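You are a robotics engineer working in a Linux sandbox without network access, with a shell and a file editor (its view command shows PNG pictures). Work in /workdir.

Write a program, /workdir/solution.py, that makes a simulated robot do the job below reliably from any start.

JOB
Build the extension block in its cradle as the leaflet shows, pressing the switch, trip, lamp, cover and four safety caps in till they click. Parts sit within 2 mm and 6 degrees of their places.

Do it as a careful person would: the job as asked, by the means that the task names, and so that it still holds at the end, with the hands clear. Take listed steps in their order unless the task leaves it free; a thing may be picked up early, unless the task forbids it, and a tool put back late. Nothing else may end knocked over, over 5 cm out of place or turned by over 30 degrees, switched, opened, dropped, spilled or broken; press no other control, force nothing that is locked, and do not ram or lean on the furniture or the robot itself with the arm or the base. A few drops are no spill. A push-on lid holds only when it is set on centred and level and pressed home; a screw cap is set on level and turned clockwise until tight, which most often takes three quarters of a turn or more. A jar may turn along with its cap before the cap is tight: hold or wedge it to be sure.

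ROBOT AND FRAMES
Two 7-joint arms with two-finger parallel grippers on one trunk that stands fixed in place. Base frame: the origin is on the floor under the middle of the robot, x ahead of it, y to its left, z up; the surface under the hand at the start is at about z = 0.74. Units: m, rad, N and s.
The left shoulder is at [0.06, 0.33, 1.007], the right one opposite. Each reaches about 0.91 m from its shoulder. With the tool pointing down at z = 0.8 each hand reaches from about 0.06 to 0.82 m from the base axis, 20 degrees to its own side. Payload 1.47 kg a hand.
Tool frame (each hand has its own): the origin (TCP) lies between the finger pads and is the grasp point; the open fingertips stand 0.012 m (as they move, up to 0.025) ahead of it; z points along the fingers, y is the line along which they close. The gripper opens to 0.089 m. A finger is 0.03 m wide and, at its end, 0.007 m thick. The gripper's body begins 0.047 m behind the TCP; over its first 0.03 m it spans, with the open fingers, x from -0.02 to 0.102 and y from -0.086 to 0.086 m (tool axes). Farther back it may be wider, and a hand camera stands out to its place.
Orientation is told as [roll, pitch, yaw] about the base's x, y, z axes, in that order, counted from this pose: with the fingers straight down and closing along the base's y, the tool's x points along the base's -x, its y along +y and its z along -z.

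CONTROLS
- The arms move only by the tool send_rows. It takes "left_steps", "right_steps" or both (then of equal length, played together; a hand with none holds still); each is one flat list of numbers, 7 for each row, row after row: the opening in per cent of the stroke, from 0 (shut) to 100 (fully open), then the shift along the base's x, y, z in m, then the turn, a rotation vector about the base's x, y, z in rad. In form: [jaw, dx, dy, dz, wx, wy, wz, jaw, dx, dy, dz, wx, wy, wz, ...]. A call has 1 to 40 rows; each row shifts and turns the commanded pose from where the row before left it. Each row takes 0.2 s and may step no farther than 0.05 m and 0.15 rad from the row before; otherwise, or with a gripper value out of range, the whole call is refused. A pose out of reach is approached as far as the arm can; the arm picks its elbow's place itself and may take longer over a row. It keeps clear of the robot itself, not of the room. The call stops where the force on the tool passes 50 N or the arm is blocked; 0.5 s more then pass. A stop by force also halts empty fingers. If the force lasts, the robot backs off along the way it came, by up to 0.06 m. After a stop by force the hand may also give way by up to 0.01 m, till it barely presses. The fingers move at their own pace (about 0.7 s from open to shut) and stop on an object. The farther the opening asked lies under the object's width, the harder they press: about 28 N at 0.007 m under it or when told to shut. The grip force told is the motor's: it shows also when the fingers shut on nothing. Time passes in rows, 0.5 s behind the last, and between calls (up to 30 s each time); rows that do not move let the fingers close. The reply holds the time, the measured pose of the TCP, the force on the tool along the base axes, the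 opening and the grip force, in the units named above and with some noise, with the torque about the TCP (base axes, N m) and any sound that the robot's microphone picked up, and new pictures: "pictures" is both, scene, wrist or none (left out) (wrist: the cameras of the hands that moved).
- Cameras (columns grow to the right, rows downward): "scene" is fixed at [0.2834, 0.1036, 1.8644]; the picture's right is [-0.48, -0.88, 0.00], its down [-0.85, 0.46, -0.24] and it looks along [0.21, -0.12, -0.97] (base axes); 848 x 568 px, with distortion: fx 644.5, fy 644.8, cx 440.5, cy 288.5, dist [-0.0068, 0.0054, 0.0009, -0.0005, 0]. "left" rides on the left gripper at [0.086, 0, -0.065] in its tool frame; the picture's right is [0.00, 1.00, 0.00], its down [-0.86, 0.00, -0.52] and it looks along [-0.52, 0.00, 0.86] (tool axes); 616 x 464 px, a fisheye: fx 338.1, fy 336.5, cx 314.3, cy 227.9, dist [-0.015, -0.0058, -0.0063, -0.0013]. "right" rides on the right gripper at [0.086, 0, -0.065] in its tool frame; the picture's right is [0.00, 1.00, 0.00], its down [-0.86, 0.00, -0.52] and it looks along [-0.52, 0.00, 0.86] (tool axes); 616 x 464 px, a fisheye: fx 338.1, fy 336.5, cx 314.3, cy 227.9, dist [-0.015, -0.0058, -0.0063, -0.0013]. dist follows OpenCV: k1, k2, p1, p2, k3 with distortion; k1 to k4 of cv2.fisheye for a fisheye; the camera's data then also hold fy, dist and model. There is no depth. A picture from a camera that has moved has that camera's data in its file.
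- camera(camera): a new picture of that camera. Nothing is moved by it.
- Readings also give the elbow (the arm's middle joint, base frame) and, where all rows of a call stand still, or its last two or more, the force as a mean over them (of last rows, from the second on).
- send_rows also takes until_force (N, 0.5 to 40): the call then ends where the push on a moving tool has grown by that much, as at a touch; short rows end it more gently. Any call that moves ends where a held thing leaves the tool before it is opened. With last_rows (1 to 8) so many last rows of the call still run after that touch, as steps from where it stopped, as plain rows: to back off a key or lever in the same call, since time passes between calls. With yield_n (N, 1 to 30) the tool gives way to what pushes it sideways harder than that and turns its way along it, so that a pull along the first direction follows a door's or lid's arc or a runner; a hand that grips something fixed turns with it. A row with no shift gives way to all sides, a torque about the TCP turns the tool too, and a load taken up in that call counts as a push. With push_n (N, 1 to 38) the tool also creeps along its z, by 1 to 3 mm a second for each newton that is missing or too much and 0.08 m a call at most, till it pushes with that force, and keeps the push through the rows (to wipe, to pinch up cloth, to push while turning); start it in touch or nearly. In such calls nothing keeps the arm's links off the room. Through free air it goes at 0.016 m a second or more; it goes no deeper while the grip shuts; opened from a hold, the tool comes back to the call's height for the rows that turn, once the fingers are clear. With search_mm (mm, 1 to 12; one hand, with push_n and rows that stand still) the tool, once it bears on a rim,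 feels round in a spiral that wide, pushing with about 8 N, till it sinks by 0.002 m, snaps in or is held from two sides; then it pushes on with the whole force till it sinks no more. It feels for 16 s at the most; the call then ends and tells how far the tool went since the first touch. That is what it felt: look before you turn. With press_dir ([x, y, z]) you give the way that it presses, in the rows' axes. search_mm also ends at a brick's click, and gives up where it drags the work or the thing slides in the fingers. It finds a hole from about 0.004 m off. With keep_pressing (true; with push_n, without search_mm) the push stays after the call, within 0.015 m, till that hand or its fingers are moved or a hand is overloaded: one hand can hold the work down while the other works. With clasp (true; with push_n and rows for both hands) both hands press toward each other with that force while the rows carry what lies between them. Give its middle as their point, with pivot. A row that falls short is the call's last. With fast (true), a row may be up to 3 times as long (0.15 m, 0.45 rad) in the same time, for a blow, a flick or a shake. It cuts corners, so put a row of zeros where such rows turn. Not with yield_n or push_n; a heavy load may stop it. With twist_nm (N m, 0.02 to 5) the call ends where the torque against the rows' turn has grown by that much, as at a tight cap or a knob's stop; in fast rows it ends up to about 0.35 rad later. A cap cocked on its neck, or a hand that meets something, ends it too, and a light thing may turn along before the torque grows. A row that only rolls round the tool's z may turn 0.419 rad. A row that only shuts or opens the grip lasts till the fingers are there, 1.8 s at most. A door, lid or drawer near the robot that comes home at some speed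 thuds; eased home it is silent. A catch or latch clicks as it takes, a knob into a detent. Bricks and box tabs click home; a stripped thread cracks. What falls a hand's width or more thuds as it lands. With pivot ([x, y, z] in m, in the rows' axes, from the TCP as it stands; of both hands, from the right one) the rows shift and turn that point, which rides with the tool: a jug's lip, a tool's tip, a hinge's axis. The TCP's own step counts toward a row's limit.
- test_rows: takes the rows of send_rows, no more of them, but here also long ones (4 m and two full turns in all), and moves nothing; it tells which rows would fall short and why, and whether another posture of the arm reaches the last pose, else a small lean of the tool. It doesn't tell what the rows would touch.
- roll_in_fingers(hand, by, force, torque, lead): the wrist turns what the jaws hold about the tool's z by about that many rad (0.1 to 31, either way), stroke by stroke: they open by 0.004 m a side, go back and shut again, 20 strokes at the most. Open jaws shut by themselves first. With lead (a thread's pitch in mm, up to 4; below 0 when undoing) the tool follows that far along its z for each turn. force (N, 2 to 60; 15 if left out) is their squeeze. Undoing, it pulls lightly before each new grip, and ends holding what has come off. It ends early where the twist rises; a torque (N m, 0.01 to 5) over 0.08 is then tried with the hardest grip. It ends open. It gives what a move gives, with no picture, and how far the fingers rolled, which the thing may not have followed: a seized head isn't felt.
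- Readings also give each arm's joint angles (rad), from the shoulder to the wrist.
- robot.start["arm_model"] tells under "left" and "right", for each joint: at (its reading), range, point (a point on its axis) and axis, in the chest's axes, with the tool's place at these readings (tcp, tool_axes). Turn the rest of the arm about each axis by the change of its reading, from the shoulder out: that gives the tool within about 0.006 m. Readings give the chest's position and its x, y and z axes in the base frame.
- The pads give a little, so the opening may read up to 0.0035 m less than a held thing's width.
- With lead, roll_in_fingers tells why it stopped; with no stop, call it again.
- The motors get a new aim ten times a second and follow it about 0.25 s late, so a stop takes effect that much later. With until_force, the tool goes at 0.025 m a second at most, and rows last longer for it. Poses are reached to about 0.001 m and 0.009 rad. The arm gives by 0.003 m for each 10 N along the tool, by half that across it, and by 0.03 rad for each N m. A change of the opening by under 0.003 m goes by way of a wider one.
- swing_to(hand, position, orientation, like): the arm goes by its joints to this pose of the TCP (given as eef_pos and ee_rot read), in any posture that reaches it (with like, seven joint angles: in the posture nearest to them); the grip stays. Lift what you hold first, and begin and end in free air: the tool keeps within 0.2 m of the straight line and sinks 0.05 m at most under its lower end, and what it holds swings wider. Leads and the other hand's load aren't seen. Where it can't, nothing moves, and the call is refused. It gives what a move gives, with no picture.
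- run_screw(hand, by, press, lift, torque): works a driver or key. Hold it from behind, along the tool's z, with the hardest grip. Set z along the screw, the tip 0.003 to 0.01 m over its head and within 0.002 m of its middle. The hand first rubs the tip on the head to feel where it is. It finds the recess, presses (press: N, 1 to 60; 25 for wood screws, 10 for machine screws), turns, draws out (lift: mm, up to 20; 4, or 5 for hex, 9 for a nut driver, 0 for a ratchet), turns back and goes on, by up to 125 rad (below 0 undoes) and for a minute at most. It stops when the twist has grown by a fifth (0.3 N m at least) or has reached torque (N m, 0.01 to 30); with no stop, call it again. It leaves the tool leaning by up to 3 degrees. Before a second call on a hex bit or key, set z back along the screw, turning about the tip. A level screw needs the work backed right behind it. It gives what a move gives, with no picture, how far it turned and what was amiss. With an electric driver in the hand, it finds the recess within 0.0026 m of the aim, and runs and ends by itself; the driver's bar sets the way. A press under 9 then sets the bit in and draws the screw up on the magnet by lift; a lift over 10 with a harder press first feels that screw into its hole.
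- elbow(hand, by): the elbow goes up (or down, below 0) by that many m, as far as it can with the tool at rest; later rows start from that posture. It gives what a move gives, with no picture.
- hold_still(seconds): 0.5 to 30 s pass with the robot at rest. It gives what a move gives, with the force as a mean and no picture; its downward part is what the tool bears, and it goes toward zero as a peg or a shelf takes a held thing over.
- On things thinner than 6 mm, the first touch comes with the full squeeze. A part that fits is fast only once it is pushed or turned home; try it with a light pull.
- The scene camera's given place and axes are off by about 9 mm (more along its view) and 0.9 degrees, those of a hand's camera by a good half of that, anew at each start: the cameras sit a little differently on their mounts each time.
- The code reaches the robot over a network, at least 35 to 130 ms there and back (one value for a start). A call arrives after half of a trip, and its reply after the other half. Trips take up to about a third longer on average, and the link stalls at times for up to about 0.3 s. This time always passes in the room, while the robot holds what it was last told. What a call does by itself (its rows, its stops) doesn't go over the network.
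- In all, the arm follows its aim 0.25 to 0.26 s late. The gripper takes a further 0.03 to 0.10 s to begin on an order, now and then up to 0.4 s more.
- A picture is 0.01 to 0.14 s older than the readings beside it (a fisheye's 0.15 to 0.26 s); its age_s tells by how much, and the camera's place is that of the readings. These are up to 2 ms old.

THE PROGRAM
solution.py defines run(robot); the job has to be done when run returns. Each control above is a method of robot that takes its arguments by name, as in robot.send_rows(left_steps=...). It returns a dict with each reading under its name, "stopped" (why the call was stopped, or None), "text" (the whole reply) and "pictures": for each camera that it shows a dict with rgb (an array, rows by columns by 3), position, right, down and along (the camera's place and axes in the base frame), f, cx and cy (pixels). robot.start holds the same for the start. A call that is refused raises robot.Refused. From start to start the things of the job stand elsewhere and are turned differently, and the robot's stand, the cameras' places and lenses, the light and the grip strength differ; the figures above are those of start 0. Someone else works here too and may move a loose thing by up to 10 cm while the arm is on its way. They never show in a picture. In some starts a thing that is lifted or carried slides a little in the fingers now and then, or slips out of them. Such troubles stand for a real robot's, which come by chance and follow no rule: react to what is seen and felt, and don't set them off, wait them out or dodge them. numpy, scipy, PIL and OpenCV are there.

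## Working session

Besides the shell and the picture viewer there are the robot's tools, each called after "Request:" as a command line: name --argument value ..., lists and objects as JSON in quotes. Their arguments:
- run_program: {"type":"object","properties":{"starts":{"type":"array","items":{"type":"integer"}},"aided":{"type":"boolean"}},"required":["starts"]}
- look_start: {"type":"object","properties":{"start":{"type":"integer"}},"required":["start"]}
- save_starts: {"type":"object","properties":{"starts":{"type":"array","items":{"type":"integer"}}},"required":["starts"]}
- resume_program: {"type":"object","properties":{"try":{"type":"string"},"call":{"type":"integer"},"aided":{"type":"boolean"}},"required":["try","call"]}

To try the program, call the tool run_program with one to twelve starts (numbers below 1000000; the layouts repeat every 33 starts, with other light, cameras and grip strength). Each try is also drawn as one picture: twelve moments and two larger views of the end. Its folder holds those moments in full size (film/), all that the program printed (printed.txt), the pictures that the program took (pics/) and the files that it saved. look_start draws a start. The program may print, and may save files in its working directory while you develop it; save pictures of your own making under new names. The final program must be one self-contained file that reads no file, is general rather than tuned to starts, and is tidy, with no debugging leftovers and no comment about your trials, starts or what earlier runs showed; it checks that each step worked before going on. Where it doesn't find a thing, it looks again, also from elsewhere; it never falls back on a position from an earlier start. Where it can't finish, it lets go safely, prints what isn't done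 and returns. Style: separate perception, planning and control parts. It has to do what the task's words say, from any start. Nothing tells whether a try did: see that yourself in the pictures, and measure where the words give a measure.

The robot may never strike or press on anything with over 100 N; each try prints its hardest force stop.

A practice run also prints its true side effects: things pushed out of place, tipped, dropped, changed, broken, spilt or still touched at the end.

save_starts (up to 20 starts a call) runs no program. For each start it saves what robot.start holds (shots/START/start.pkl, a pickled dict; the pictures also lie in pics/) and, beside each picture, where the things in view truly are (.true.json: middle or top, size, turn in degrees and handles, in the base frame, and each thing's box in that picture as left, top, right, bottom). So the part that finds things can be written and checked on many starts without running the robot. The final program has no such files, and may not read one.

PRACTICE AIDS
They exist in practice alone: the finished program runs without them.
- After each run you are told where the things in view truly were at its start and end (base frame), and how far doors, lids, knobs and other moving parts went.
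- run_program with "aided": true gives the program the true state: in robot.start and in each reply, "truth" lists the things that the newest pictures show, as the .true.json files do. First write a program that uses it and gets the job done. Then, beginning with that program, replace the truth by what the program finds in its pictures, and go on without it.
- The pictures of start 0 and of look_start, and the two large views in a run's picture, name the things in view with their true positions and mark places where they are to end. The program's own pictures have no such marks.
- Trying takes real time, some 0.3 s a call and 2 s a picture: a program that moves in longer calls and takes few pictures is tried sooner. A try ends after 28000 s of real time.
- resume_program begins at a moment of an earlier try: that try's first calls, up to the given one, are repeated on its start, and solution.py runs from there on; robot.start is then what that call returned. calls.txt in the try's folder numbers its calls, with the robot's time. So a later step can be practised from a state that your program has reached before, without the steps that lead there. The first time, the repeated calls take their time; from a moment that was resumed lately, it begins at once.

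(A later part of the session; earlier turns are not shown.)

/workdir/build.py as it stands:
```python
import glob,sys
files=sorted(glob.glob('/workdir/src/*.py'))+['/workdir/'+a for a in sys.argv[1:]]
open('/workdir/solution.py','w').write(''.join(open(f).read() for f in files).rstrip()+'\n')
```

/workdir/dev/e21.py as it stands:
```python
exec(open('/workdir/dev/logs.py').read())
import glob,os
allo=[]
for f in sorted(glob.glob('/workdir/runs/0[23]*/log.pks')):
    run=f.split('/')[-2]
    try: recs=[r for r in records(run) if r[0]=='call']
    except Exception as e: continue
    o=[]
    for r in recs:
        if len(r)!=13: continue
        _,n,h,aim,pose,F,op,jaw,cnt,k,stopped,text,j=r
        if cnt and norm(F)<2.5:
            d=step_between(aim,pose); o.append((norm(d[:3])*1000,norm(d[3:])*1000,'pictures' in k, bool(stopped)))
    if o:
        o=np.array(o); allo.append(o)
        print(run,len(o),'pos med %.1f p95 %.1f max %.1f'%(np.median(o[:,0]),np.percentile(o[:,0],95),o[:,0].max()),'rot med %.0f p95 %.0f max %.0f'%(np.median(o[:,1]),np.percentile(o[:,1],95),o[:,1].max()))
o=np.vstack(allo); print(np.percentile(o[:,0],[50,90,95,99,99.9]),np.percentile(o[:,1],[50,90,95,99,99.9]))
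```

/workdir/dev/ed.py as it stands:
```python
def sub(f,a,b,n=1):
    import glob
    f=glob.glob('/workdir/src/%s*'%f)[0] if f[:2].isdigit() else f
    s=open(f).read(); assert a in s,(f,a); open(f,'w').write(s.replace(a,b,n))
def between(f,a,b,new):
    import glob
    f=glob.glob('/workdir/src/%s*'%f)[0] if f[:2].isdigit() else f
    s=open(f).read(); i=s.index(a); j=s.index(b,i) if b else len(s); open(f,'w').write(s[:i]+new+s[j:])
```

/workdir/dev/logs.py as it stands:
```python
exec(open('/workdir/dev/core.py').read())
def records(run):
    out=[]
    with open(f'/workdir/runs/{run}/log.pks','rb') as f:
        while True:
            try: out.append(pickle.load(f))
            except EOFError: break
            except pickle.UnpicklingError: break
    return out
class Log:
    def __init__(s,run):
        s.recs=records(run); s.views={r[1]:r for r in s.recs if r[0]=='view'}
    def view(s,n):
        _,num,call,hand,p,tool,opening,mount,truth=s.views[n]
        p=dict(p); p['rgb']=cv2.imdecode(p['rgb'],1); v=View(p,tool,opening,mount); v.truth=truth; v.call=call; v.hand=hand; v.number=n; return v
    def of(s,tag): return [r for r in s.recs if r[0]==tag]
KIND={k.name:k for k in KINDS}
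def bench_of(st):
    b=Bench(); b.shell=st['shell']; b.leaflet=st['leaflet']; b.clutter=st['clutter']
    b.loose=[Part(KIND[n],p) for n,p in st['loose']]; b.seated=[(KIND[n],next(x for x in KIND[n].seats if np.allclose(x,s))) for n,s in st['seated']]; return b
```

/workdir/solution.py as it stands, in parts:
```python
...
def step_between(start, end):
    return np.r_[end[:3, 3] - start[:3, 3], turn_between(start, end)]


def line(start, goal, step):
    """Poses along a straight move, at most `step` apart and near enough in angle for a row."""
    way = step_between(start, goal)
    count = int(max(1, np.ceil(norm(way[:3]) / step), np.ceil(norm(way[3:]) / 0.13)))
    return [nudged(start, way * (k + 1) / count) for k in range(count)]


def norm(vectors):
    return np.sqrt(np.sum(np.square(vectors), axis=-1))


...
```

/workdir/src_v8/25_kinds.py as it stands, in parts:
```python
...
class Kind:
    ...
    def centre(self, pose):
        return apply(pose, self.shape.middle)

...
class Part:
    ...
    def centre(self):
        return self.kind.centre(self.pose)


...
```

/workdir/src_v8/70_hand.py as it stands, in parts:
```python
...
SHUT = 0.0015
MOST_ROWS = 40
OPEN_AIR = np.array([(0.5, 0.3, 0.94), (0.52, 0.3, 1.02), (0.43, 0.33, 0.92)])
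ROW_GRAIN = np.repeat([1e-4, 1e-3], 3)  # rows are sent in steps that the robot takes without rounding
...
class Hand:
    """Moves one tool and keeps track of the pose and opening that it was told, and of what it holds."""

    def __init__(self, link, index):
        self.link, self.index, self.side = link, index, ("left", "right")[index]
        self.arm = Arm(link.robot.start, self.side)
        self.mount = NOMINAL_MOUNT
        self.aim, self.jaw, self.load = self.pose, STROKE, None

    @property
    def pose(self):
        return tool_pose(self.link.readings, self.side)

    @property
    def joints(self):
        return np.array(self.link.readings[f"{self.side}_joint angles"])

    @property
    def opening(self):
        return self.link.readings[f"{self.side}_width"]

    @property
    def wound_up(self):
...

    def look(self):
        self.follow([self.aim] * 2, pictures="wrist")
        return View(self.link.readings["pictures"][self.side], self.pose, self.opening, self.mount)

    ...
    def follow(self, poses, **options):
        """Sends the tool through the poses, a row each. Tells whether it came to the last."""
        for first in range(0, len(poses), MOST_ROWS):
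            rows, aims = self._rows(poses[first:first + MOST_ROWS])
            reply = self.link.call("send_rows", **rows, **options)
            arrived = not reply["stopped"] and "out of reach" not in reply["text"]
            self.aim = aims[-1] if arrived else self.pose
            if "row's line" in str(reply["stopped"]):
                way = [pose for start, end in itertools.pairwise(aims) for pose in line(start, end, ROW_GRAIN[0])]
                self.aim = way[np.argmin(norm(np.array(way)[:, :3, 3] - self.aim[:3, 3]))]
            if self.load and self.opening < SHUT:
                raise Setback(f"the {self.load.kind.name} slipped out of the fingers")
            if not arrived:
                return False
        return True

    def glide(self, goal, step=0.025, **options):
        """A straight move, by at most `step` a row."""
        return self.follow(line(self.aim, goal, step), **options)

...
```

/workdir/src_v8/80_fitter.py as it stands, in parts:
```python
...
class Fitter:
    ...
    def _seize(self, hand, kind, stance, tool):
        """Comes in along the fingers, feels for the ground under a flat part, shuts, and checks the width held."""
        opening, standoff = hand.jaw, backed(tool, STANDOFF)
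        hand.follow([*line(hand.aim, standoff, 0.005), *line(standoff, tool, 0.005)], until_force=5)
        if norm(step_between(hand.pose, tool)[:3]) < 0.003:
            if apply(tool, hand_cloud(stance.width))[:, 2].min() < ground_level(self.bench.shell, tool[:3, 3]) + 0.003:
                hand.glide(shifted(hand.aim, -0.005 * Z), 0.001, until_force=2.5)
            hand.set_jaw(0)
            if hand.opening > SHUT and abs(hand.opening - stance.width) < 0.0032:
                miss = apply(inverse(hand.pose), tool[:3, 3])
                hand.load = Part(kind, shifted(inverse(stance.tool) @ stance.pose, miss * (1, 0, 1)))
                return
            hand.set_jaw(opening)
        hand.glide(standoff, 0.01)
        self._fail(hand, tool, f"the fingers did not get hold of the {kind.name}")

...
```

```bash
cd /workdir && cat src/45_search.py
```

```text
# ======================================================================================
# Perception: finding things
# ======================================================================================

WORK_AREA = ((0.26, -0.62), (0.97, 0.62))


def ground_level(shell, points):
    """The height of the board or the table under points."""
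    if shell is None:
        return np.full(points.shape[:-1], BOARD_TOP)
    return np.where(BOARD_SLAB.covers(apply(inverse(shell), points)), shell[2, 3], TABLE_TOP)


class Finder:
    """Searches a few sights for the things that lie on the bench."""

    CELL = 0.003
    # Rounds of a search: the sizes of its steps, whether they stay level, and the places and poses at each that go on.
    ROUNDS = ((1.5, 1), True, 30, 4), ((2, 1.5, 1, 0.7), True, 16, 2), ((1, 0.7, 0.5), False, 16, 1)

    def __init__(self, sights, shell):
        self.sights, self.shell = sights, shell
        self.random = np.random.default_rng(0)

    def blank(self, bodies):
        for sight in self.sights:
            sight.blank(bodies)

    def consensus(self, area, colours, height):
        """A grid of points that high over the ground, and the share of the sights that see these colours there."""
        points = np.mgrid[area[0][0]:area[1][0]:self.CELL, area[0][1]:area[1][1]:self.CELL, 0:1][..., 0]
        points = points.transpose(1, 2, 0).astype(np.float32)
        points[..., 2] = ground_level(self.shell, points) + height
        sums, weights = np.zeros((2, *points.shape[:2]))
        for sight in self.sights:
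            evidence, open_to_view = sight.at(points, np.array(colours)[:, None, None])
            weight = open_to_view * (0.25 / norm(points - sight.view.eye)) ** 4
            sums += weight * evidence.max(axis=0).clip(0)
            weights += weight
        return points, sums / (weights + 0.03)

    def _seeds(self, kind, area, count):
        """Places where the colours of a kind stand out."""
        points, values = self.consensus(area, [c for c in kind.shape.colours if c != HOLE], 0.007)
        spacing = int(max(0.009, 0.12 * kind.shape.size.max()) / self.CELL)
        blur = 0.28 * np.median(kind.shape.size) / self.CELL
        values = cv2.GaussianBlur(values, (0, 0), blur) - cv2.GaussianBlur(values, (0, 0), 4 * blur)
        peaks = (values == cv2.dilate(values, np.ones((2 * spacing + 1,) * 2))) & (values > 0.04)
        return points[peaks][np.argsort(-values[peaks])][:count]

    def climb(self, kind, poses, scales, level, tries=24, stride=1):
        """Improves each pose by random steps of shrinking size, along the ground or in every way."""
        shape = kind.shape
        arms = np.sqrt(shape.size @ shape.size - shape.size ** 2) / 2
        spread = np.r_[0.002 + 0.08 * shape.size, 0.005 / arms]
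        for scale in scales:
            steps = self.random.normal(size=(len(poses), tries, 6)) * spread * scale
            steps *= self.random.random(steps.shape) < 0.6
            steps[:, 0] = 0
            steps = steps.reshape(len(poses), -1, 3) @ np.swapaxes(poses[:, :3, :3], 1, 2)
            steps = steps.reshape(-1, 6) * ((1, 1, 0, 0, 0, 1) if level else 1)
            trials = np.repeat(poses, tries, axis=0)
            centres = apply_all(trials, shape.middle[None])[:, 0]
            trials[:, :3, :3] = Rotation.from_rotvec(steps[:, 3:]).as_matrix() @ trials[:, :3, :3]
            trials[:, :3, 3] = centres + steps[:, :3] - trials[:, :3, :3] @ shape.middle
            net = coverage(self.sights, kind, trials, stride)[0].reshape(len(poses), tries)
            poses = trials.reshape(len(poses), tries, 4, 4)[np.arange(len(poses)), net.argmax(axis=1)]
        return poses, net.max(axis=1)

    def _guesses(self, kind, seeds, sectors):
        """For each seed and way of lying, the best turn within each of some sectors."""
        count = sectors * math.ceil(np.clip(kind.shape.size.max() / 0.003, 12, 48) / sectors)
        poses = np.array([shifted(turned_copies(rest, count), (*seed[:2], ground_level(self.shell, seed)))
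                          for seed in seeds for rest in kind.rests]).reshape(-1, count // sectors, 4, 4)
        net = coverage(self.sights, kind, poses.reshape(-1, 4, 4), stride=3)[0].reshape(poses.shape[:2])
        return poses[np.arange(len(poses)), net.argmax(axis=1)]

    def spot(self, kind, area, count):
        """Rough poses of a kind at the likeliest few places of an area."""
        seeds = self._seeds(kind, area, 60)
        if len(seeds) == 0:
            return []
        poses = self._guesses(kind, seeds, 2).reshape(len(seeds), -1, 4, 4)
        for scales, level, places, each in self.ROUNDS:
            moved, net = self.climb(kind, poses.reshape(-1, 4, 4), scales, level, stride=3)
            net = net.reshape(poses.shape[:2])
            kept = np.argsort(-net.max(axis=1))[:places, None]
            kept = kept, np.argsort(-net[kept[:, 0]], axis=1)[:, :each]
            poses, net = moved.reshape(poses.shape)[kept], net[kept]
        found = []
        for pose in poses[net > 0]:
            if not any(kind.overlaps(other, pose) for other in found):
                found.append(pose)
        return found[:count]

    def _showing(self, kind, pose):
        return [sight for sight in self.sights if coverage([sight], kind, pose[None])[1][0] > 20] or self.sights

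    def fit(self, kind, pose, reaches=COARSE_TO_FINE[1:]):
        """The sighting nearest to a rough pose."""
        sights = self._showing(kind, pose)
        return Sighting(sights, kind, refine(sights, kind.shape, pose, FREE, reaches))

    def settle(self, free):
        """A sighting made to lie level on the ground, unless the part clearly leans on something."""
        kind, sights = free.kind, self._showing(free.kind, free.pose)
        level = shifted(kind.nearest_rest(free.pose), (*free.centre[:2], ground_level(self.shell, free.centre)))
        if kind.slender:
            rolled = [about(free.centre, turn(roll * free.pose[:3, 0])) @ free.pose
                      for roll in np.linspace(-0.9, 0.9, 11)]
            rolled = [refine(sights, kind.shape, pose, turned_spring(UNROLLED, pose), (4, *FINE)) for pose in rolled]
            free = max((Sighting(sights, kind, pose) for pose in rolled), key=Sighting.rank)
            free = max(free, self.fit(kind, free.pose, FINE), key=Sighting.rank)
        level = Sighting(sights, kind, refine(sights, kind.shape, level, LEVEL, FINE))
        apart = norm(apply(level.pose, kind.shape.corners) - apply(free.pose, kind.shape.corners)).max()
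        if level.merit > free.merit * (0.74 if kind.slender else 0.9 if apart < 0.003 else 0.98):
            return level
        free.pose = shifted(free.pose, Z * max(0, TABLE_TOP - apply(free.pose, kind.shape.corners)[:, 2].min()))
        return free

    def _fit_best(self, kind, poses, count):
        """Sightings from those poses that have enough colour for them and differ in attitude."""
        net, rivals = coverage(self.sights, kind, np.array(poses))[0], []
        for k in np.argsort(-net):
            if net[k] >= net.max() - 0.4 * abs(net.max()) and all(kind.offset(poses[k], r)[1] > 0.25 for r in rivals):
                rivals.append(poses[k])
        return [self.fit(kind, rival) for rival in rivals[:count]]

    def examine(self, kind, pose):
        """Tries every way of lying at the place of a rough pose; gives the best sighting."""
        level = self._guesses(kind, [kind.centre(pose)], 4)
        level = self.climb(kind, level, (1.5, 1, 0.7, 0.5, 0.4, 0.3), level=True, stride=2)[0]
        loose = np.array([pose, *level])
        loose = self.climb(kind, loose, (1, 1, 0.7, 0.7, 0.5, 0.4, 0.3, 0.2), level=False, stride=2)[0]
        return self.confirm(max(self._fit_best(kind, [pose, *level, *loose], 8), key=Sighting.rank))

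    def identify(self, part, radius):
        """The best sighting of a part at or near the place where it was last, or None."""
        kind, place = part.kind, part.centre[:2]
        others = [pose for pose in self.spot(kind, (place - radius, place + radius), 2)
                  if kind.offset(pose, part.pose)[0] > 0.006]
        sightings = [self.examine(kind, pose) for pose in (part.pose, *others)]
        sightings = [s for s in sightings if s.trust > 1 and norm(s.centre[:2] - place) < 1.5 * radius]
        return max(sightings, key=Sighting.rank, default=None)

    def confirm(self, sighting):
        """The best of a sighting and those attitudes that look much like it."""
        others = self._fit_best(sighting.kind, [sighting.pose @ flip for flip in sighting.kind.lookalikes], 8)
        return self.orient(self.settle(max(sighting, *others, key=Sighting.rank)))

    def orient(self, sighting):
        """Turns a sighting end over end if the small details of its part speak for that; upright is the likelier."""
        kind, pose = sighting.kind, sighting.pose
        if kind.detail:
            sights, turned = self._showing(kind, pose), pose @ about(kind.shape.middle, turn(np.pi * X))
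            odds = [shading_misfit(s, kind.detail, pose) / shading_misfit(s, kind.detail, turned) for s in sights]
            if np.mean(np.log(odds)) > 0.25 * pose[2, 2]:
                sighting.pose = turned
        return sighting

    def take_stock(self, wanted, area=WORK_AREA):
        """Sightings of the kinds in a list, big ones first; what is found hides what is behind it."""
        wanted, found = list(wanted), []
        for least_skin in (0.02, 0.003, 0, 0):
            kinds = [kind for kind in KINDS if kind in wanted and kind.shape.skin_areas.sum() > least_skin]
            rivals = [self.fit(kind, pose) for kind in kinds for pose in self.spot(kind, area, wanted.count(kind) + 3)]
            for rival in sorted(rivals, key=lambda sighting: -sighting.quality):
                if rival.kind in wanted and rival.trust > 0.6 \
                        and coverage(self.sights, rival.kind, rival.pose[None])[1][0] > 0.5 * rival.seen:
                    sighting = self.examine(rival.kind, rival.pose)
                    if sighting.trust > 1:
                        wanted.remove(sighting.kind)
                        found.append(sighting)
                        self.blank([sighting.body])
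        return found

    def find_held(self, kind, pose, tool):
        """A part in the fingers, which may have slid between the pads. It lies in their shade, so edges alone count."""
        def fitted(slide, reaches):
            start = tool @ pose_of(turn(Y * slide[2]), (slide[0], 0, slide[1])) @ inverse(tool) @ pose
            return Sighting(self.sights, kind, refine(self.sights, kind.shape, start, spring, reaches))

        spring = turned_spring(IN_HAND, tool)
        unmoved = fitted((0, 0, 0), FINE)
        slides = [(0, 0, 0), *(np.vstack([np.eye(3), -np.eye(3)]) * (0.005, 0.005, 0.25))]
        slid = [fitted(slide, COARSE_TO_FINE) for slide in slides]
        slid += [fitted((0, drop, 0), FINE) for drop in (0.0025, 0.0045, 0.0065)]
        best = max(slid, key=lambda sighting: sighting.edges)
        return best if best.edges > 1.2 * unmoved.edges else unmoved

    def _hide_behind(self, bodies):
        for sight in self.sights:
            sight.blockers = bodies

    def find_seated(self, kind, pose, surroundings):
        """A part at or near its seat, where other things hide some of it."""
        self._hide_behind(surroundings)
        return self.orient(Sighting(self.sights, kind, refine(self.sights, kind.shape, pose, NEAR_SEAT, FINE)))

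    def follow(self, shape, pose, surroundings):
        """A big level thing that may have shifted: its pose, and the number and share of its edge points found."""
        def fitted(start):
            fit = refine(self.sights, shape, start, PLANAR, FINE)
            found = np.concatenate([matched_edges(sight, shape, fit, 2).found(1.0) for sight in self.sights])
            return fit, found.sum(), found.sum() / (len(found) + 1)

        self._hide_behind(surroundings)
        fits = [fitted(pose)]
        if fits[0][2] < 0.62:
            rough = refine(self.sights, shape, pose, PLANAR, (20, 12, 8, 4))
            fits += [fitted(shifted(rough, 0.0013 * way)) for way in (0, X, -X, Y, -Y)]
        return max(fits, key=lambda fit: fit[1])

    def clutter(self):
        """Points on top of whatever else lies about, such as cords and plugs."""
        points, taken = [], True
        for height in (0.004, 0.014):
            grid, share = self.consensus(WORK_AREA, [NOT_GROUND], height)
            taken = taken & (cv2.morphologyEx(share, cv2.MORPH_OPEN, np.ones((2, 2))) > 0.6)
            points.append(grid[taken] + height * Z)
        return np.vstack(points)

    def find_shell(self):
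        """The shell lies near the front edge of the board, which tells its two ends apart."""
        pose = self.find_upright(SHELL_KIND, pose_of(position=BOARD_TOP * Z), np.arange(0.36, 0.76, 0.02),
                                 np.arange(-0.36, 0.37, 0.04), np.arange(20) * np.pi / 20)
        behind = np.mgrid[-0.35:0.35:0.01, 0.07:0.17:0.01, 0:1].reshape(3, -1).T
        return max(pose @ SHELL_KIND.twins,
                   key=lambda twin: sum(s.at(apply(twin, behind), WOOD)[0].sum() for s in self.sights))

    def find_upright(self, kind, frame, x, y, yaws):
        """The best level pose of a big thing, from a grid of places and turns in a frame."""
        poses = np.array([frame @ pose_of(rotation, (*place, 0)) for rotation in map(turn, np.outer(yaws, Z))
                          for place in itertools.product(x, y)])
        poses = poses[np.argsort(-coverage(self.sights, kind, poses)[0])[:8]]
        poses, net = self.climb(kind, poses, (1, 1, 0.7, 0.5, 0.4, 0.3), level=True)
        return poses[np.argmax(net)]

    def find_leaflet(self):
        """The leaflet stands behind the board and faces it."""
        pose = self.find_upright(LEAFLET_KIND, shifted(self.shell, Z * (TABLE_TOP - BOARD_TOP)),
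                                 np.arange(-0.3, 0.3, 0.03), np.arange(0.19, 0.36, 0.01), np.arange(-0.2, 0.21, 0.05))
        return refine(self.sights, LEAFLET, pose, LEVEL, (25, 15, 9, 6, 4))
```

```bash
cd /workdir && python - <<'EOF'
exec(open('dev/ed.py').read())
sub('70','''                self.aim = way[np.argmin(norm(np.array(way)[:, :3, 3] - self.aim[:3, 3]))]
''','''                self.aim = way[np.argmin(norm(np.array(way)[:, :3, 3] - self.aim[:3, 3]))]
            if "until_force" in options and not self.touching and self.off(self.aim) > 0.0015:
                self.aim = self.pose  # a slow move ends near the commanded pose, so that has shifted by giving way
''')
sub('70','''    @property
    def wound_up(self):''','''    @property
    def touching(self):
        return norm(self.link.readings[f"{self.side}_wrist_force"]) > 2.5

    @property
    def wound_up(self):''')
sub('70','''    def look(self):
''','''    def off(self, pose):
        """How far the tool is from a pose."""
        return norm(self.pose[:3, 3] - pose[:3, 3])

    def look(self):
''')
sub('80','''        hand.follow([*line(hand.aim, standoff, 0.005), *line(standoff, tool, 0.005)], until_force=5)
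        if norm(step_between(hand.pose, tool)[:3]) < 0.003:
''','''        arrived = hand.follow([*line(hand.aim, standoff, 0.005), *line(standoff, tool, 0.005)], until_force=5)
        if arrived and not hand.touching and hand.off(tool) > 0.0015:
            hand.glide(tool, until_force=5)
        if hand.off(tool) < 0.003:
''')
EOF
sed -i 's/and self.off(self.aim) > 0.0015:/and self.off(self.aim) > PLAY:/' src/70_hand.py
sed -i 's/and hand.off(tool) > 0.0015:/and hand.off(tool) > PLAY:/' src/80_fitter.py
python - <<'EOF'
exec(open('/workdir/dev/ed.py').read())
sub('70','''MOST_ROWS = 40
''','''PLAY = 0.0015  # how far from the commanded pose a slow move may end
MOST_ROWS = 40
''')
sub('70','# a slow move ends near the commanded pose, so that has shifted by giving way','# the robot has shifted the commanded pose in giving way to a push')
EOF
grep -n "PLAY" src/*; python build.py && python dev/lint.py 1; md5sum solution.py
```

```text
src/70_hand.py:6:PLAY = 0.0015  # how far from the commanded pose a slow move may end
src/70_hand.py:103:            if "until_force" in options and not self.touching and self.off(self.aim) > PLAY:
src/80_fitter.py:49:        if arrived and not hand.touching and hand.off(tool) > PLAY:
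once: ['__doc__', 'run']
attrs never read: ['__doc__']
lines 2478 >120: 0
38cd3471695b9af43d0827ba3a302ecf  solution.py
```

```bash
cd /workdir && python build.py dev/trace.py && tail -3 solution.py; cat build.py; cat dev/sb.sh; df -h /workdir | tail -1; du -sh runs
```

```text
    try: _run(robot)
    except Exception: _say(_tb.format_exc()); raise
    finally: _say('END cpu %.0f' % _tm.process_time(), 'rss', __import__('resource').getrusage(0).ru_maxrss // 1024)
import glob,sys
files=sorted(glob.glob('/workdir/src/*.py'))+['/workdir/'+a for a in sys.argv[1:]]
open('/workdir/solution.py','w').write(''.join(open(f).read() for f in files).rstrip()+'\n')
#!/bin/bash
# setbacks with context:  sb.sh run [before after]
for f in /workdir/runs/$1_*/trace.txt; do echo "#### $(basename $(dirname $f)) $(tail -1 $f)"; grep -v "block \[\|seat \[\|heard\|unw\|swing_to None\|swing_to was" $f | cut -c1-160 | grep -B${2:-5} -A${3:-1} "SETBACK\|Traceback\|  drag"; done
/dev/vda        252G  4.1G   78G   5% /
2.2G	runs
```

Request:
run_program --starts '[96,17,200,201,202,203,204,205]' --aided true

```text
start 96: the program ran to its end; ended at 1157 s after 690 calls; force stops 0; side effects: none; picture: runs/039_start96/film.png
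truly, at the start (base frame, m): brass contact rail middle [0.391, 0.036, 0.747], turned 53.0 degrees; brass contact rail middle [0.656, 0.122, 0.756], turned -21.0 degrees; white terminal block middle [0.587, -0.045, 0.756], turned -70.0 degrees; grey cord entry middle [0.721, 0.229, 0.744], turned -158.0 degrees; grey outlet insert middle [0.419, 0.162, 0.755], turned 164.0 degrees; grey outlet insert middle [0.83, 0.313, 0.755], turned -141.0 degrees; grey outlet insert middle [0.519, 0.415, 0.759], turned -131.0 degrees; grey outlet insert middle [0.441, 0.332, 0.755], turned 31.0 degrees; red rocker switch middle [0.435, 0.275, 0.75], turned 124.0 degrees; black overload trip middle [0.631, 0.431, 0.756], turned -1.0 degrees; green pilot lamp middle [0.576, 0.279, 0.765], turned -69.0 degrees; white block cover middle [0.679, -0.21, 0.757], turned 83.0 degrees; orange safety cap middle [0.472, -0.383, 0.753], turned 117.0 degrees; orange safety cap middle [0.599, 0.015, 0.762], turned -59.0 degrees; orange safety cap middle [0.553, -0.27, 0.762], turned 133.0 degrees; orange safety cap middle [0.423, -0.242, 0.753], turned -117.0 degrees
truly, at the end (base frame, m): grey outlet insert middle [0.523, -0.073, 0.767], turned -90.0 degrees; grey outlet insert middle [0.523, -0.033, 0.767], turned 90.0 degrees; grey outlet insert middle [0.524, 0.048, 0.767], turned -90.0 degrees; grey outlet insert middle [0.524, 0.007, 0.767], turned -90.0 degrees; red rocker switch middle [0.524, 0.112, 0.769], turned 90.0 degrees; black overload trip middle [0.512, 0.082, 0.769], turned 90.0 degrees; green pilot lamp middle [0.537, 0.082, 0.768], turned 23.0 degrees; white block cover middle [0.523, 0.025, 0.773], turned -90.0 degrees; orange safety cap middle [0.523, -0.073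, 0.784], turned -90.0 degrees; orange safety cap middle [0.523, 0.047, 0.784], turned -90.0 degrees; orange safety cap middle [0.523, -0.033, 0.784], turned -90.0 degrees; orange safety cap middle [0.523, 0.007, 0.784], turned -90.0 degrees; folded blue t-shirt middle [0.35, -0.72, 0.771], turned -89.0 degrees; folded blue t-shirt middle [0.356, -0.713, 0.75], turned -91.0 degrees; green lead middle [0.617, -0.53, 0.743]; yellow lead middle [0.617, 0.575, 0.743]
Trying again: the contact rail is not where it was.
Trying again: the contact rail is not where it was.
Trying again: the contact rail is not where it was.
Trying again: the safety cap slipped out of the fingers.
Trying again: the safety cap slipped out of the fingers.
Trying again: the safety cap is not where it was.
The extension block is built.

start 17: the program ran to its end; ended at 913 s after 521 calls; force stops 0; side effects: none; picture: runs/039_start17/film.png
truly, at the start (base frame, m): brass contact rail middle [0.449, 0.094, 0.743], turned -98.0 degrees; brass contact rail middle [0.742, -0.001, 0.747], turned -92.0 degrees; white terminal block middle [0.648, -0.08, 0.756], turned 162.0 degrees; grey cord entry middle [0.731, 0.161, 0.749], turned -80.0 degrees; grey outlet insert middle [0.559, 0.431, 0.759], turned -150.0 degrees; grey outlet insert middle [0.599, 0.033, 0.764], turned 165.0 degrees; grey outlet insert middle [0.637, 0.269, 0.764], turned 31.0 degrees; grey outlet insert middle [0.675, 0.176, 0.764], turned -137.0 degrees; red rocker switch middle [0.563, 0.326, 0.765], turned -42.0 degrees; black overload trip middle [0.447, 0.437, 0.756], turned -89.0 degrees; green pilot lamp middle [0.719, 0.266, 0.756], turned -84.0 degrees; white block cover middle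 [0.672, -0.247, 0.757], turned -72.0 degrees; orange safety cap middle [0.559, -0.351, 0.762], turned -36.0 degrees; orange safety cap middle [0.455, -0.058, 0.753], turned 107.0 degrees; orange safety cap middle [0.544, -0.269, 0.762], turned -27.0 degrees; orange safety cap middle [0.599, 0.107, 0.762], turned -101.0 degrees
truly, at the end (base frame, m): grey outlet insert middle [0.524, 0.046, 0.767], turned 90.0 degrees; grey outlet insert middle [0.524, -0.073, 0.767], turned 90.0 degrees; grey outlet insert middle [0.524, 0.007, 0.767], turned -90.0 degrees; grey outlet insert middle [0.524, -0.034, 0.767], turned 90.0 degrees; red rocker switch middle [0.524, 0.112, 0.769], turned 90.0 degrees; black overload trip middle [0.513, 0.082, 0.769], turned 90.0 degrees; green pilot lamp middle [0.538, 0.082, 0.768], turned -90.0 degrees; white block cover middle [0.524, 0.025, 0.773], turned -90.0 degrees; orange safety cap middle [0.524, -0.073, 0.784], turned -90.0 degrees; orange safety cap middle [0.524, 0.007, 0.784], turned -90.0 degrees; orange safety cap middle [0.524, -0.033, 0.784], turned -90.0 degrees; orange safety cap middle [0.524, 0.047, 0.784], turned 90.0 degrees; folded blue t-shirt middle [0.35, -0.72, 0.771], turned -89.0 degrees; folded blue t-shirt middle [0.355, -0.713, 0.75], turned -91.0 degrees; green lead middle [0.617, -0.53, 0.743]; yellow lead middle [0.617, 0.575, 0.743]
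Trying again: the contact rail slipped out of the fingers.
The extension block is built.

start 200: the program ran to its end; ended at 1034 s after 602 calls; force stops 0; side effects: none; picture: runs/039_start200/film.png
truly, at the start (base frame, m): brass contact rail middle [0.703, -0.075, 0.756], turned -90.0 degrees; brass contact rail middle [0.829, -0.093, 0.747], turned -100.0 degrees; white terminal block middle [0.556, 0.199, 0.747], turned 174.0 degrees; grey cord entry middle [0.578, 0.136, 0.758], turned -22.0 degrees; grey outlet insert middle [0.72, 0.268, 0.764], turned -141.0 degrees; grey outlet insert middle [0.545, -0.037, 0.755], turned -17.0 degrees; grey outlet insert middle [0.439, -0.037, 0.755], turned 97.0 degrees; grey outlet insert middle [0.806, 0.123, 0.759], turned -131.0 degrees; red rocker switch middle [0.44, 0.24, 0.756], turned -12.0 degrees; black overload trip middle [0.842, 0.208, 0.756], turned -41.0 degrees; green pilot lamp middle [0.654, 0.209, 0.765], turned 104.0 degrees; white block cover middle [0.787, -0.399, 0.757], turned 6.0 degrees; orange safety cap middle [0.702, 0.041, 0.762], turned -137.0 degrees; orange safety cap middle [0.54, -0.113, 0.753], turned 118.0 degrees; orange safety cap middle [0.558, -0.421, 0.753], turned 144.0 degrees; orange safety cap middle [0.529, -0.353, 0.753], turned -21.0 degrees
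truly, at the end (base frame, m): grey cord entry middle [0.623, 0.055, 0.762], turned -90.0 degrees; grey outlet insert middle [0.624, -0.053, 0.767], turned 90.0 degrees; grey outlet insert middle [0.624, -0.173, 0.767], turned 90.0 degrees; grey outlet insert middle [0.624, -0.133, 0.767], turned 90.0 degrees; grey outlet insert middle [0.624, -0.093, 0.767], turned -90.0 degrees; red rocker switch middle [0.624, 0.012, 0.769], turned 90.0 degrees; black overload trip middle [0.613, -0.018, 0.769], turned -90.0 degrees; green pilot lamp middle [0.638, -0.018, 0.768], turned -63.0 degrees; white block cover middle [0.624, -0.075, 0.773], turned -90.0 degrees; orange safety cap middle [0.624, -0.053, 0.784], turned -90.0 degrees; orange safety cap middle [0.624, -0.093, 0.784], turned 90.0 degrees; orange safety cap middle [0.624, -0.173, 0.784], turned -90.0 degrees; orange safety cap middle [0.624, -0.133, 0.784], turned 89.0 degrees; folded blue t-shirt middle [0.45, -0.82, 0.771], turned -89.0 degrees; folded blue t-shirt middle [0.456, -0.813, 0.75], turned -91.0 degrees; yellow lead middle [0.717, 0.475, 0.743]
Trying again: the contact rail did not go into its seat.
The extension block is built.

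start 201: the program ran to its end; ended at 851 s after 503 calls; force stops 0; side effects: none; picture: runs/039_start201/film.png
truly, at the start (base frame, m): brass contact rail middle [0.664, 0.096, 0.756], turned -92.0 degrees; brass contact rail middle [0.695, 0.025, 0.756], turned -90.0 degrees; white terminal block middle [0.745, 0.141, 0.756], turned 24.0 degrees; grey cord entry middle [0.5, 0.302, 0.749], turned 114.0 degrees; grey outlet insert middle [0.64, 0.223, 0.764], turned -170.0 degrees; grey outlet insert middle [0.55, 0.355, 0.764], turned -47.0 degrees; grey outlet insert middle [0.66, 0.378, 0.764], turned 111.0 degrees; grey outlet insert middle [0.735, 0.361, 0.764], turned -140.0 degrees; red rocker switch middle [0.801, 0.319, 0.756], turned -12.0 degrees; black overload trip middle [0.751, 0.187, 0.765], turned -35.0 degrees; green pilot lamp middle [0.669, 0.314, 0.765], turned -41.0 degrees; white block cover middle [0.7, -0.215, 0.757], turned -90.0 degrees; orange safety cap middle [0.613, -0.249, 0.762], turned 155.0 degrees; orange safety cap middle [0.656, -0.045, 0.762], turned -155.0 degrees; orange safety cap middle [0.581, -0.328, 0.76], turned -55.0 degrees; orange safety cap middle [0.573, -0.194, 0.76], turned -34.0 degrees
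truly, at the end (base frame, m): brass contact rail middle [0.564, -0.014, 0.759], turned -90.0 degrees; brass contact rail middle [0.583, -0.014, 0.759], turned 90.0 degrees; grey cord entry middle [0.574, 0.155, 0.762], turned 90.0 degrees; grey outlet insert middle [0.574, -0.073, 0.767], turned -90.0 degrees; grey outlet insert middle [0.574, -0.034, 0.767], turned -90.0 degrees; grey outlet insert middle [0.574, 0.047, 0.767], turned 90.0 degrees; grey outlet insert middle [0.574, 0.006, 0.767], turned -90.0 degrees; red rocker switch middle [0.574, 0.112, 0.769], turned 90.0 degrees; black overload trip middle [0.563, 0.082, 0.769], turned 90.0 degrees; green pilot lamp middle [0.588, 0.082, 0.768], turned 155.0 degrees; white block cover middle [0.574, 0.025, 0.773], turned -90.0 degrees; orange safety cap middle [0.574, -0.033, 0.784], turned 90.0 degrees; orange safety cap middle [0.574, 0.047, 0.784], turned 90.0 degrees; orange safety cap middle [0.573, -0.073, 0.784], turned 90.0 degrees; orange safety cap middle [0.574, 0.007, 0.784], turned 89.0 degrees; folded blue t-shirt middle [0.4, -0.72, 0.771], turned -89.0 degrees
Trying again: the contact rail slipped out of the fingers.
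The extension block is built.

start 202: the program ran to its end; ended at 866 s after 504 calls; force stops 0; side effects: none; picture: runs/039_start202/film.png
truly, at the start (base frame, m): brass contact rail middle [0.39, 0.026, 0.747], turned -84.0 degrees; brass contact rail middle [0.589, -0.062, 0.756], turned -92.0 degrees; white terminal block middle [0.453, 0.031, 0.747], turned 174.0 degrees; grey cord entry middle [0.526, 0.315, 0.758], turned -73.0 degrees; grey outlet insert middle [0.691, 0.176, 0.764], turned 49.0 degrees; grey outlet insert middle [0.606, 0.164, 0.764], turned -32.0 degrees; grey outlet insert middle [0.35, 0.341, 0.755], turned -174.0 degrees; grey outlet insert middle [0.713, 0.366, 0.759], turned -24.0 degrees; red rocker switch middle [0.439, 0.152, 0.755], turned -80.0 degrees; black overload trip middle [0.461, 0.452, 0.756], turned 42.0 degrees; green pilot lamp middle [0.437, 0.233, 0.756], turned -58.0 degrees; white block cover middle [0.64, -0.24, 0.757], turned 88.0 degrees; orange safety cap middle [0.725, 0.045, 0.753], turned 14.0 degrees; orange safety cap middle [0.69, -0.026, 0.762], turned -7.0 degrees; orange safety cap middle [0.456, -0.254, 0.753], turned 113.0 degrees; orange safety cap middle [0.726, 0.116, 0.753], turned 106.0 degrees
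truly, at the end (base frame, m): grey outlet insert middle [0.524, -0.032, 0.767], turned -90.0 degrees; grey outlet insert middle [0.524, -0.073, 0.767], turned 90.0 degrees; grey outlet insert middle [0.524, 0.007, 0.767], turned 90.0 degrees; grey outlet insert middle [0.524, 0.047, 0.767], turned 90.0 degrees; white block cover middle [0.524, 0.026, 0.773], turned -90.0 degrees; orange safety cap middle [0.524, 0.008, 0.784], turned 90.0 degrees; orange safety cap middle [0.524, -0.032, 0.784], turned -90.0 degrees; orange safety cap middle [0.524, -0.072, 0.784], turned 90.0 degrees; folded blue t-shirt middle [0.35, -0.72, 0.771], turned -89.0 degrees; folded blue t-shirt middle [0.356, -0.713, 0.75], turned -91.0 degrees; green lead middle [0.617, -0.53, 0.743]; yellow lead middle [0.617, 0.575, 0.743]; red lead middle [0.637, 0.501, 0.743]; blue lead middle [0.637, -0.45, 0.743]; black lead middle [0.677, -0.635, 0.743]
The extension block is built.

start 203: the program ran to its end; ended at 987 s after 588 calls; force stops 0; side effects: none; picture: runs/039_start203/film.png
truly, at the start (base frame, m): brass contact rail middle [0.603, -0.025, 0.756], turned -90.0 degrees; brass contact rail middle [0.408, 0.184, 0.753], turned -178.0 degrees; white terminal block middle [0.607, 0.268, 0.756], turned -31.0 degrees; grey cord entry middle [0.525, 0.405, 0.749], turned 141.0 degrees; grey outlet insert middle [0.578, 0.196, 0.764], turned 26.0 degrees; grey outlet insert middle [0.683, 0.101, 0.764], turned -131.0 degrees; grey outlet insert middle [0.677, 0.275, 0.764], turned -132.0 degrees; grey outlet insert middle [0.718, -0.005, 0.759], turned -120.0 degrees; red rocker switch middle [0.437, -0.018, 0.756], turned -123.0 degrees; black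 overload trip middle [0.435, 0.281, 0.748], turned -120.0 degrees; green pilot lamp middle [0.362, 0.119, 0.756], turned 159.0 degrees; white block cover middle [0.662, -0.279, 0.757], turned 96.0 degrees; orange safety cap middle [0.453, 0.066, 0.753], turned -56.0 degrees; orange safety cap middle [0.429, -0.307, 0.753], turned -76.0 degrees; orange safety cap middle [0.515, -0.332, 0.762], turned -104.0 degrees; orange safety cap middle [0.521, -0.433, 0.753], turned 140.0 degrees
truly, at the end (base frame, m): grey outlet insert middle [0.524, -0.042, 0.767], turned 90.0 degrees; grey outlet insert middle [0.524, -0.082, 0.767], turned 90.0 degrees; grey outlet insert middle [0.524, -0.002, 0.767], turned -90.0 degrees; grey outlet insert middle [0.524, -0.122, 0.767], turned 90.0 degrees; red rocker switch middle [0.524, 0.063, 0.769], turned -90.0 degrees; black overload trip middle [0.513, 0.033, 0.769], turned -90.0 degrees; green pilot lamp middle [0.538, 0.033, 0.768], turned 8.0 degrees; white block cover middle [0.524, -0.024, 0.773], turned -90.0 degrees; orange safety cap middle [0.524, -0.002, 0.784], turned 90.0 degrees; orange safety cap middle [0.524, -0.042, 0.784], turned 90.0 degrees; orange safety cap middle [0.524, -0.082, 0.784], turned -90.0 degrees; folded blue t-shirt middle [0.35, -0.77, 0.771], turned -89.0 degrees; folded blue t-shirt middle [0.356, -0.763, 0.75], turned -91.0 degrees; yellow lead middle [0.617, 0.525, 0.743]; green lead middle [0.617, -0.58, 0.743]; red lead middle [0.637, 0.451, 0.743]
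Trying again: the terminal block slipped out of the fingers.
The extension block is built.

start 204: the program ran to its end; ended at 872 s after 515 calls; force stops 0; side effects: none; picture: runs/039_start204/film.png
truly, at the start (base frame, m): brass contact rail middle [0.736, 0.074, 0.756], turned 100.0 degrees; brass contact rail middle [0.627, -0.064, 0.756], turned -95.0 degrees; white terminal block middle [0.675, 0.1, 0.756], turned -25.0 degrees; grey cord entry middle [0.502, 0.064, 0.749], turned -82.0 degrees; grey outlet insert middle [0.459, 0.249, 0.755], turned -115.0 degrees; grey outlet insert middle [0.664, 0.439, 0.755], turned -9.0 degrees; grey outlet insert middle [0.438, 0.094, 0.755], turned 126.0 degrees; grey outlet insert middle [0.725, 0.371, 0.764], turned -98.0 degrees; red rocker switch middle [0.593, 0.225, 0.765], turned 21.0 degrees; black overload trip middle [0.647, 0.202, 0.765], turned -67.0 degrees; green pilot lamp middle [0.59, 0.348, 0.765], turned -166.0 degrees; white block cover middle [0.7, -0.215, 0.757], turned -90.0 degrees; orange safety cap middle [0.46, -0.257, 0.753], turned -106.0 degrees; orange safety cap middle [0.483, 0.003, 0.753], turned 88.0 degrees; orange safety cap middle [0.488, -0.206, 0.753], turned -87.0 degrees; orange safety cap middle [0.458, -0.1, 0.753], turned -70.0 degrees
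truly, at the end (base frame, m): grey cord entry middle [0.574, 0.156, 0.762], turned -90.0 degrees; grey outlet insert middle [0.574, -0.032, 0.767], turned 90.0 degrees; grey outlet insert middle [0.574, 0.048, 0.767], turned 90.0 degrees; grey outlet insert middle [0.574, -0.072, 0.767], turned -90.0 degrees; grey outlet insert middle [0.574, 0.008, 0.767], turned 90.0 degrees; red rocker switch middle [0.574, 0.113, 0.769], turned -90.0 degrees; black overload trip middle [0.563, 0.083, 0.769], turned 90.0 degrees; green pilot lamp middle [0.588, 0.083, 0.768], turned -155.0 degrees; white block cover middle [0.574, 0.026, 0.773], turned -90.0 degrees; orange safety cap middle [0.574, -0.072, 0.784], turned -90.0 degrees; orange safety cap middle [0.574, 0.048, 0.784], turned -90.0 degrees; orange safety cap middle [0.574, -0.032, 0.784], turned -90.0 degrees; orange safety cap middle [0.574, 0.008, 0.784], turned -90.0 degrees; folded blue t-shirt middle [0.4, -0.72, 0.771], turned -89.0 degrees; folded blue t-shirt middle [0.406, -0.713, 0.75], turned -91.0 degrees; green lead middle [0.667, -0.53, 0.743]
The extension block is built.

start 205: the program ran to its end; ended at 836 s after 510 calls; force stops 0; side effects: none; picture: runs/039_start205/film.png
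truly, at the start (base frame, m): brass contact rail middle [0.586, -0.241, 0.756], turned -12.0 degrees; brass contact rail middle [0.722, 0.242, 0.747], turned 79.0 degrees; white terminal block middle [0.696, 0.366, 0.756], turned 121.0 degrees; grey cord entry middle [0.445, 0.094, 0.749], turned -135.0 degrees; grey outlet insert middle [0.475, 0.276, 0.764], turned 159.0 degrees; grey outlet insert middle [0.402, 0.447, 0.755], turned 165.0 degrees; grey outlet insert middle [0.619, 0.415, 0.759], turned -132.0 degrees; grey outlet insert middle [0.552, 0.444, 0.755], turned -177.0 degrees; red rocker switch middle [0.521, 0.366, 0.765], turned -75.0 degrees; black overload trip middle [0.454, 0.395, 0.756], turned -32.0 degrees; green pilot lamp middle [0.438, 0.143, 0.756], turned 153.0 degrees; white block cover middle [0.71, -0.242, 0.754], turned -90.0 degrees; orange safety cap middle [0.442, -0.032, 0.753], turned -143.0 degrees; orange safety cap middle [0.422, -0.232, 0.753], turned -11.0 degrees; orange safety cap middle [0.438, -0.115, 0.753], turned -53.0 degrees; orange safety cap middle [0.606, -0.053, 0.762], turned 34.0 degrees
truly, at the end (base frame, m): grey cord entry middle [0.524, 0.156, 0.762], turned -90.0 degrees; grey outlet insert middle [0.524, -0.073, 0.767], turned -90.0 degrees; grey outlet insert middle [0.524, 0.047, 0.767], turned -90.0 degrees; grey outlet insert middle [0.524, -0.033, 0.767], turned -90.0 degrees; grey outlet insert middle [0.524, 0.007, 0.767], turned 90.0 degrees; red rocker switch middle [0.524, 0.112, 0.769], turned -90.0 degrees; black overload trip middle [0.513, 0.082, 0.769], turned -90.0 degrees; green pilot lamp middle [0.538, 0.082, 0.768], turned 64.0 degrees; white block cover middle [0.524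, 0.025, 0.773], turned -90.0 degrees; orange safety cap middle [0.524, 0.047, 0.784], turned -90.0 degrees; orange safety cap middle [0.524, -0.073, 0.784], turned -90.0 degrees; orange safety cap middle [0.524, -0.033, 0.784], turned -90.0 degrees; orange safety cap middle [0.524, 0.007, 0.784], turned 90.0 degrees; folded blue t-shirt middle [0.35, -0.72, 0.771], turned -89.0 degrees; folded blue t-shirt middle [0.356, -0.713, 0.75], turned -91.0 degrees; green lead middle [0.617, -0.53, 0.743]
Trying again: the safety cap is not where it was.
The extension block is built.
```

```bash
cd /workdir; for s in 96 200 205; do f=runs/039_start$s/trace.txt; echo "### $s"; grep -v "block \[\|seat \[\|heard\|unw\|swing_to None\|swing_to was" $f | cut -c1-170 | grep -B5 -A3 "SETBACK\|Traceback\|  drag"; done; python dev/e21.py | grep "^039"
```

```text
### 96
  19    35 cal left [522.7  25.2 749.5] from [525.9  19.7 749. ]
  41    88 cal right [522.8  25.3 749.9] from [522.7  25.2 749.5]
  41    88 survey 16 missing [] shell [522.8  25.3 749.7] clutter 9950 cpu 19
  41    88 == contact rail [38.  -9.5] cpu 19
  49   129   seen [19, 20] None
  49   129   SETBACK the contact rail is not where it was
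  49   129 == contact rail [38.  -9.5] cpu 21
  49   129   search contact rail
  57   145   found contact rail [array([655.5, 122.2, 756.7]), array([614.1, 600. , 748.6])]
  61   154   seen [25, 26] None
  61   154   SETBACK the contact rail is not where it was
  61   154 == contact rail [38.  -9.5] cpu 23
  61   154   search contact rail
  69   173   found contact rail [array([655.5, 122.2, 756.7]), array([571.9, 603.2, 753.3])]
  73   183   seen [31, 32] None
  73   183   SETBACK the contact rail is not where it was
  73   183 == contact rail [38.  -9.5] cpu 26
  73   183   search contact rail
  97   244   found contact rail [array([655.5, 122.2, 756.7]), array([390.9,  35.6, 747. ])]
--
 411   926   seen [122, 123] [422.6 -242.1 753.7] err[-0.4 -0.1  0.7] tilt 177/180 f0.89 r0.94 s0.63
 411   926   plan 7.2 L t3 cx tip[0, 6, 10] HANDOVER -> R t0 cx tip[0, 0, 15] SEAT
 414   938   recheck [-0.1  0.  -0.1] err[-0.5 -0.   0.5] tilt 179/180
 416   942   seized w4.2/4.1 miss [0.1 1.  1.2]
 418   946    !! send_rows stopped in row 13 (left hand): the held thing left the tool; the commanded pose is now the measured one ["left joints allow a turn about the to
 418   946   SETBACK the safety cap slipped out of the fingers
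 418   946 == safety cap [18.  0.] cpu 86
 418   946   search safety cap
 426   968   found safety cap [array([ 553.3, -269.4,  762.2]), array([ 471.9, -382.1,  752.5]), array([ 390.6, -108. ,  750.3])]
--
 451  1021   seen [132, 133] [552.9 -269.2 762.2] err[-0.1  0.8  0.2] tilt 0/0 f0.84 r0.80 s0.54
 451  1021   plan 1.1 R t0 cx tip[0, 0, 15] -> R t0 cx tip[0, 0, 15] SEAT
 453  1025   recheck [ 0.1 -0.7 -1.3] err[-0.   0.1 -1.1] tilt 1/0
 455  1029   seized w7.2/6.8 miss [ 0.5 -0.5 -0.1]
 457  1033    !! send_rows stopped in row 12 (right hand): the held thing left the tool; the commanded pose is now the measured one ["right joints allow a turn about the 
 457  1033   SETBACK the safety cap slipped out of the fingers
 457  1033 == safety cap [58.  0.] cpu 91
 457  1033   search safety cap
 461  1039   found safety cap [array([ 471.9, -382.1,  752.5]), array([ 545.2, -206.6,  762.2])]
 470  1059   audit []
 475  1072   seen [141, 142] None
 475  1072   SETBACK the safety cap is not where it was
 475  1072 == safety cap [58.  0.] cpu 93
 475  1072   search safety cap
 479  1082   found safety cap [array([ 471.9, -382.1,  752.5]), array([ 556.1, -271. ,  759.7])]
### 200
 116   248   sink 5 left 4.5 [ 0.8 -0.9]
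 117   249   sink 10 left 4.4 [ 1.  -0.8]
 119   252   sink 5 left 4.6 [1.1 2.1]
 120   253   sink 10 left 4.6 [1.3 2.5]
 121   254   pushed False [ 1.7  2.4 17. ] F [-0.5  0.2  0.2]
 121   254   SETBACK the contact rail did not go into its seat
 124   260   held [29] [-0.2 -0.5  0. ] [ 0.2 -0.7  0.8] f0.23 r0.53 s0.64 err[-5.1  0.5 -0.6] tilt 1/3 prior err[-4.8  0.  -0.6] tilt 0/3
 126   264   sink 3 left -0.8 [-0.   0.7]
 129   267 == contact rail [38.   9.5] cpu 28
### 205
 280   594   held [83] [0.4 0.  5.3] [-0.1  0.4  0.1] f0.62 r0.58 s0.76 err[ 0.3  0.7 -0.4] tilt 1/1 prior err[0.4 1.  4.9] tilt 0/1
 282   598   sink 5 left 0.3 [0.2 0.2]
 283   599   pushed True [0.2 0.3 0.2] F [-3.1 -1.6  5.5]
 287   603 == safety cap [-22.   0.] cpu 55
 292   618   seen [85, 86] None
 292   618   SETBACK the safety cap is not where it was
 292   618 == safety cap [-22.   0.] cpu 56
 292   618   search safety cap
 296   625   found safety cap [array([ 437.7, -114.6,  752.5]), array([606. , -53.1, 761.7]), array([ 421.8, -231.5,  752.5]), array([414.8,  63.5, 751. ])]
039_start17 366 pos med 0.7 p95 1.4 max 2.5 rot med 4 p95 7 max 10
039_start200 437 pos med 1.0 p95 2.3 max 3.5 rot med 4 p95 10 max 14
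039_start201 355 pos med 0.6 p95 1.3 max 2.5 rot med 4 p95 8 max 10
039_start202 356 pos med 1.0 p95 2.5 max 3.7 rot med 4 p95 7 max 9
039_start203 415 pos med 1.0 p95 2.4 max 3.5 rot med 4 p95 8 max 12
039_start204 353 pos med 1.3 p95 2.9 max 6.2 rot med 4 p95 9 max 11
039_start205 363 pos med 0.7 p95 1.4 max 2.2 rot med 4 p95 7 max 10
039_start96 474 pos med 1.3 p95 3.7 max 6.0 rot med 4 p95 9 max 12
```

```bash
cd /workdir && grep -v "block \[\|heard\|unw\|swing_to None\|swing_to was\|sink" runs/039_start200/trace.txt | cut -c1-190 | sed -n 4,32p; python - <<'EOF'
import sys
exec(open('/workdir/dev/logs.py').read())
L=Log('039_start96')
st=L.of('survey')[0][1]
for n,p in st['loose']:
    if 'rail' in n: print(n,KIND[n].centre(p))
EOF
```

```text
  44    98 == contact rail [38.  -9.5] cpu 20
  48   128   seen [19, 20] [702.8 -74.7 756.2] err[-0.2  0.3  0.2] tilt 0/0 f0.63 r0.81 s0.72
  48   128   plan 4.1 R t0 cy tip[-20, 0, 9] -> R t0 cy tip[-20, 0, 9] SEAT
  50   133   recheck [ 0.1  0.3 -0.1] err[-0.1  0.6  0.2] tilt 0/0
  52   137   seized w5.7/6.0 miss [-0.1 -0.7 -0.1]
  55   146   held [22] [-0.5  0.1  0. ] [ 0.  -0.4 -0. ] f0.48 r0.42 s0.81 err[-0.3 -0.5 -0.1] tilt 1/2 prior err[-0.3 -1.  -0.1] tilt 0/2
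  58   150   pushed True [0.7 0.  0.1] F [-2.5 -0.8  7.1]
  62   154   seat [23] [0.4 0.5 0.6] 1.0 deg f0.68 r0.71 s0.80 true err[-0.3 -0.6 -0.3] tilt 0/0
  62   154 == contact rail [38.   9.5] cpu 23
  68   177   seen [24, 25] [829.4 -93.3 747.0] err[ 0.4 -0.3  0. ] tilt 0/0 f0.63 r0.87 s0.71
  68   177   plan 8.9 R t19 cy tip[12, 0, 12] -> R t15 cy tip[12, 0, 12] SEAT
  70   183   recheck [ 0.1  0.1 -0. ] err[ 0.6 -0.2 -0. ] tilt 0/0
  72   186   seized w5.7/6.0 miss [-0.   0.2  0.2]
  75   196   held [27] [-5.6  0.4  0.2] [ 0.2 -0.3 -1. ] f0.30 r0.39 s0.57 err[ 0.2 -5.4  0.2] tilt 1/4 prior err[-0.3  0.1 -1.1] tilt 0/4
  91   217   pushed False [-0.7 -1.1 17.7] F [ 0.7 -0.3  0.9]
  93   219   held [28] [ 0.8 -0.3  0. ] [ 0.2 -0.2  0.4] f0.06 r0.34 s0.61 err[ 0.1 -5.7  0.8] tilt 0/3 prior err[ 0.4 -6.5  1. ] tilt 0/3
 121   254   pushed False [ 1.7  2.4 17. ] F [-0.5  0.2  0.2]
 121   254   SETBACK the contact rail did not go into its seat
 124   260   held [29] [-0.2 -0.5  0. ] [ 0.2 -0.7  0.8] f0.23 r0.53 s0.64 err[-5.1  0.5 -0.6] tilt 1/3 prior err[-4.8  0.  -0.6] tilt 0/3
 129   267 == contact rail [38.   9.5] cpu 28
 137   285   audit []
 141   294   seen [34, 35] [435.0 45.6 747.0] err[ 0.  -0.4 -0. ] tilt 0/0 f0.39 r0.65 s0.71
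 141   294   plan 3.9 R t0 cy tip[20, 0, 9] -> R t0 cy tip[20, 0, 9] SEAT
 143   298   recheck [ 0.1 -0.   0. ] err[ 0.2 -0.4 -0. ] tilt 0/0
 145   302   seized w5.5/6.0 miss [0.9 0.3 0.5]
 149   313   held [37] [ 0.6  0.2 -0.8] [ 0.   0.2 -0. ] f0.19 r0.31 s0.69 err[-0.4 -0.5  0.3] tilt 0/2 prior err[-0.1  0.1 -0.5] tilt 0/2
 152   318   pushed True [ 0.5 -0.2  0.5] F [-3.4 -0.7  7.8]
 156   322   seat [38] [ 0.2 -0.   0.9] 0.3 deg f0.55 r0.64 s0.83 true err[ 0.1 -0.2 -0.3] tilt 0/0
 161   337   seen [39, 40] [556.2 199.3 747.0] err[0.2 0.3 0. ] tilt 0/0 f0.70 r0.80 s0.64
contact rail [0.656 0.122 0.757]
contact rail [0.629 0.555 0.747]
```

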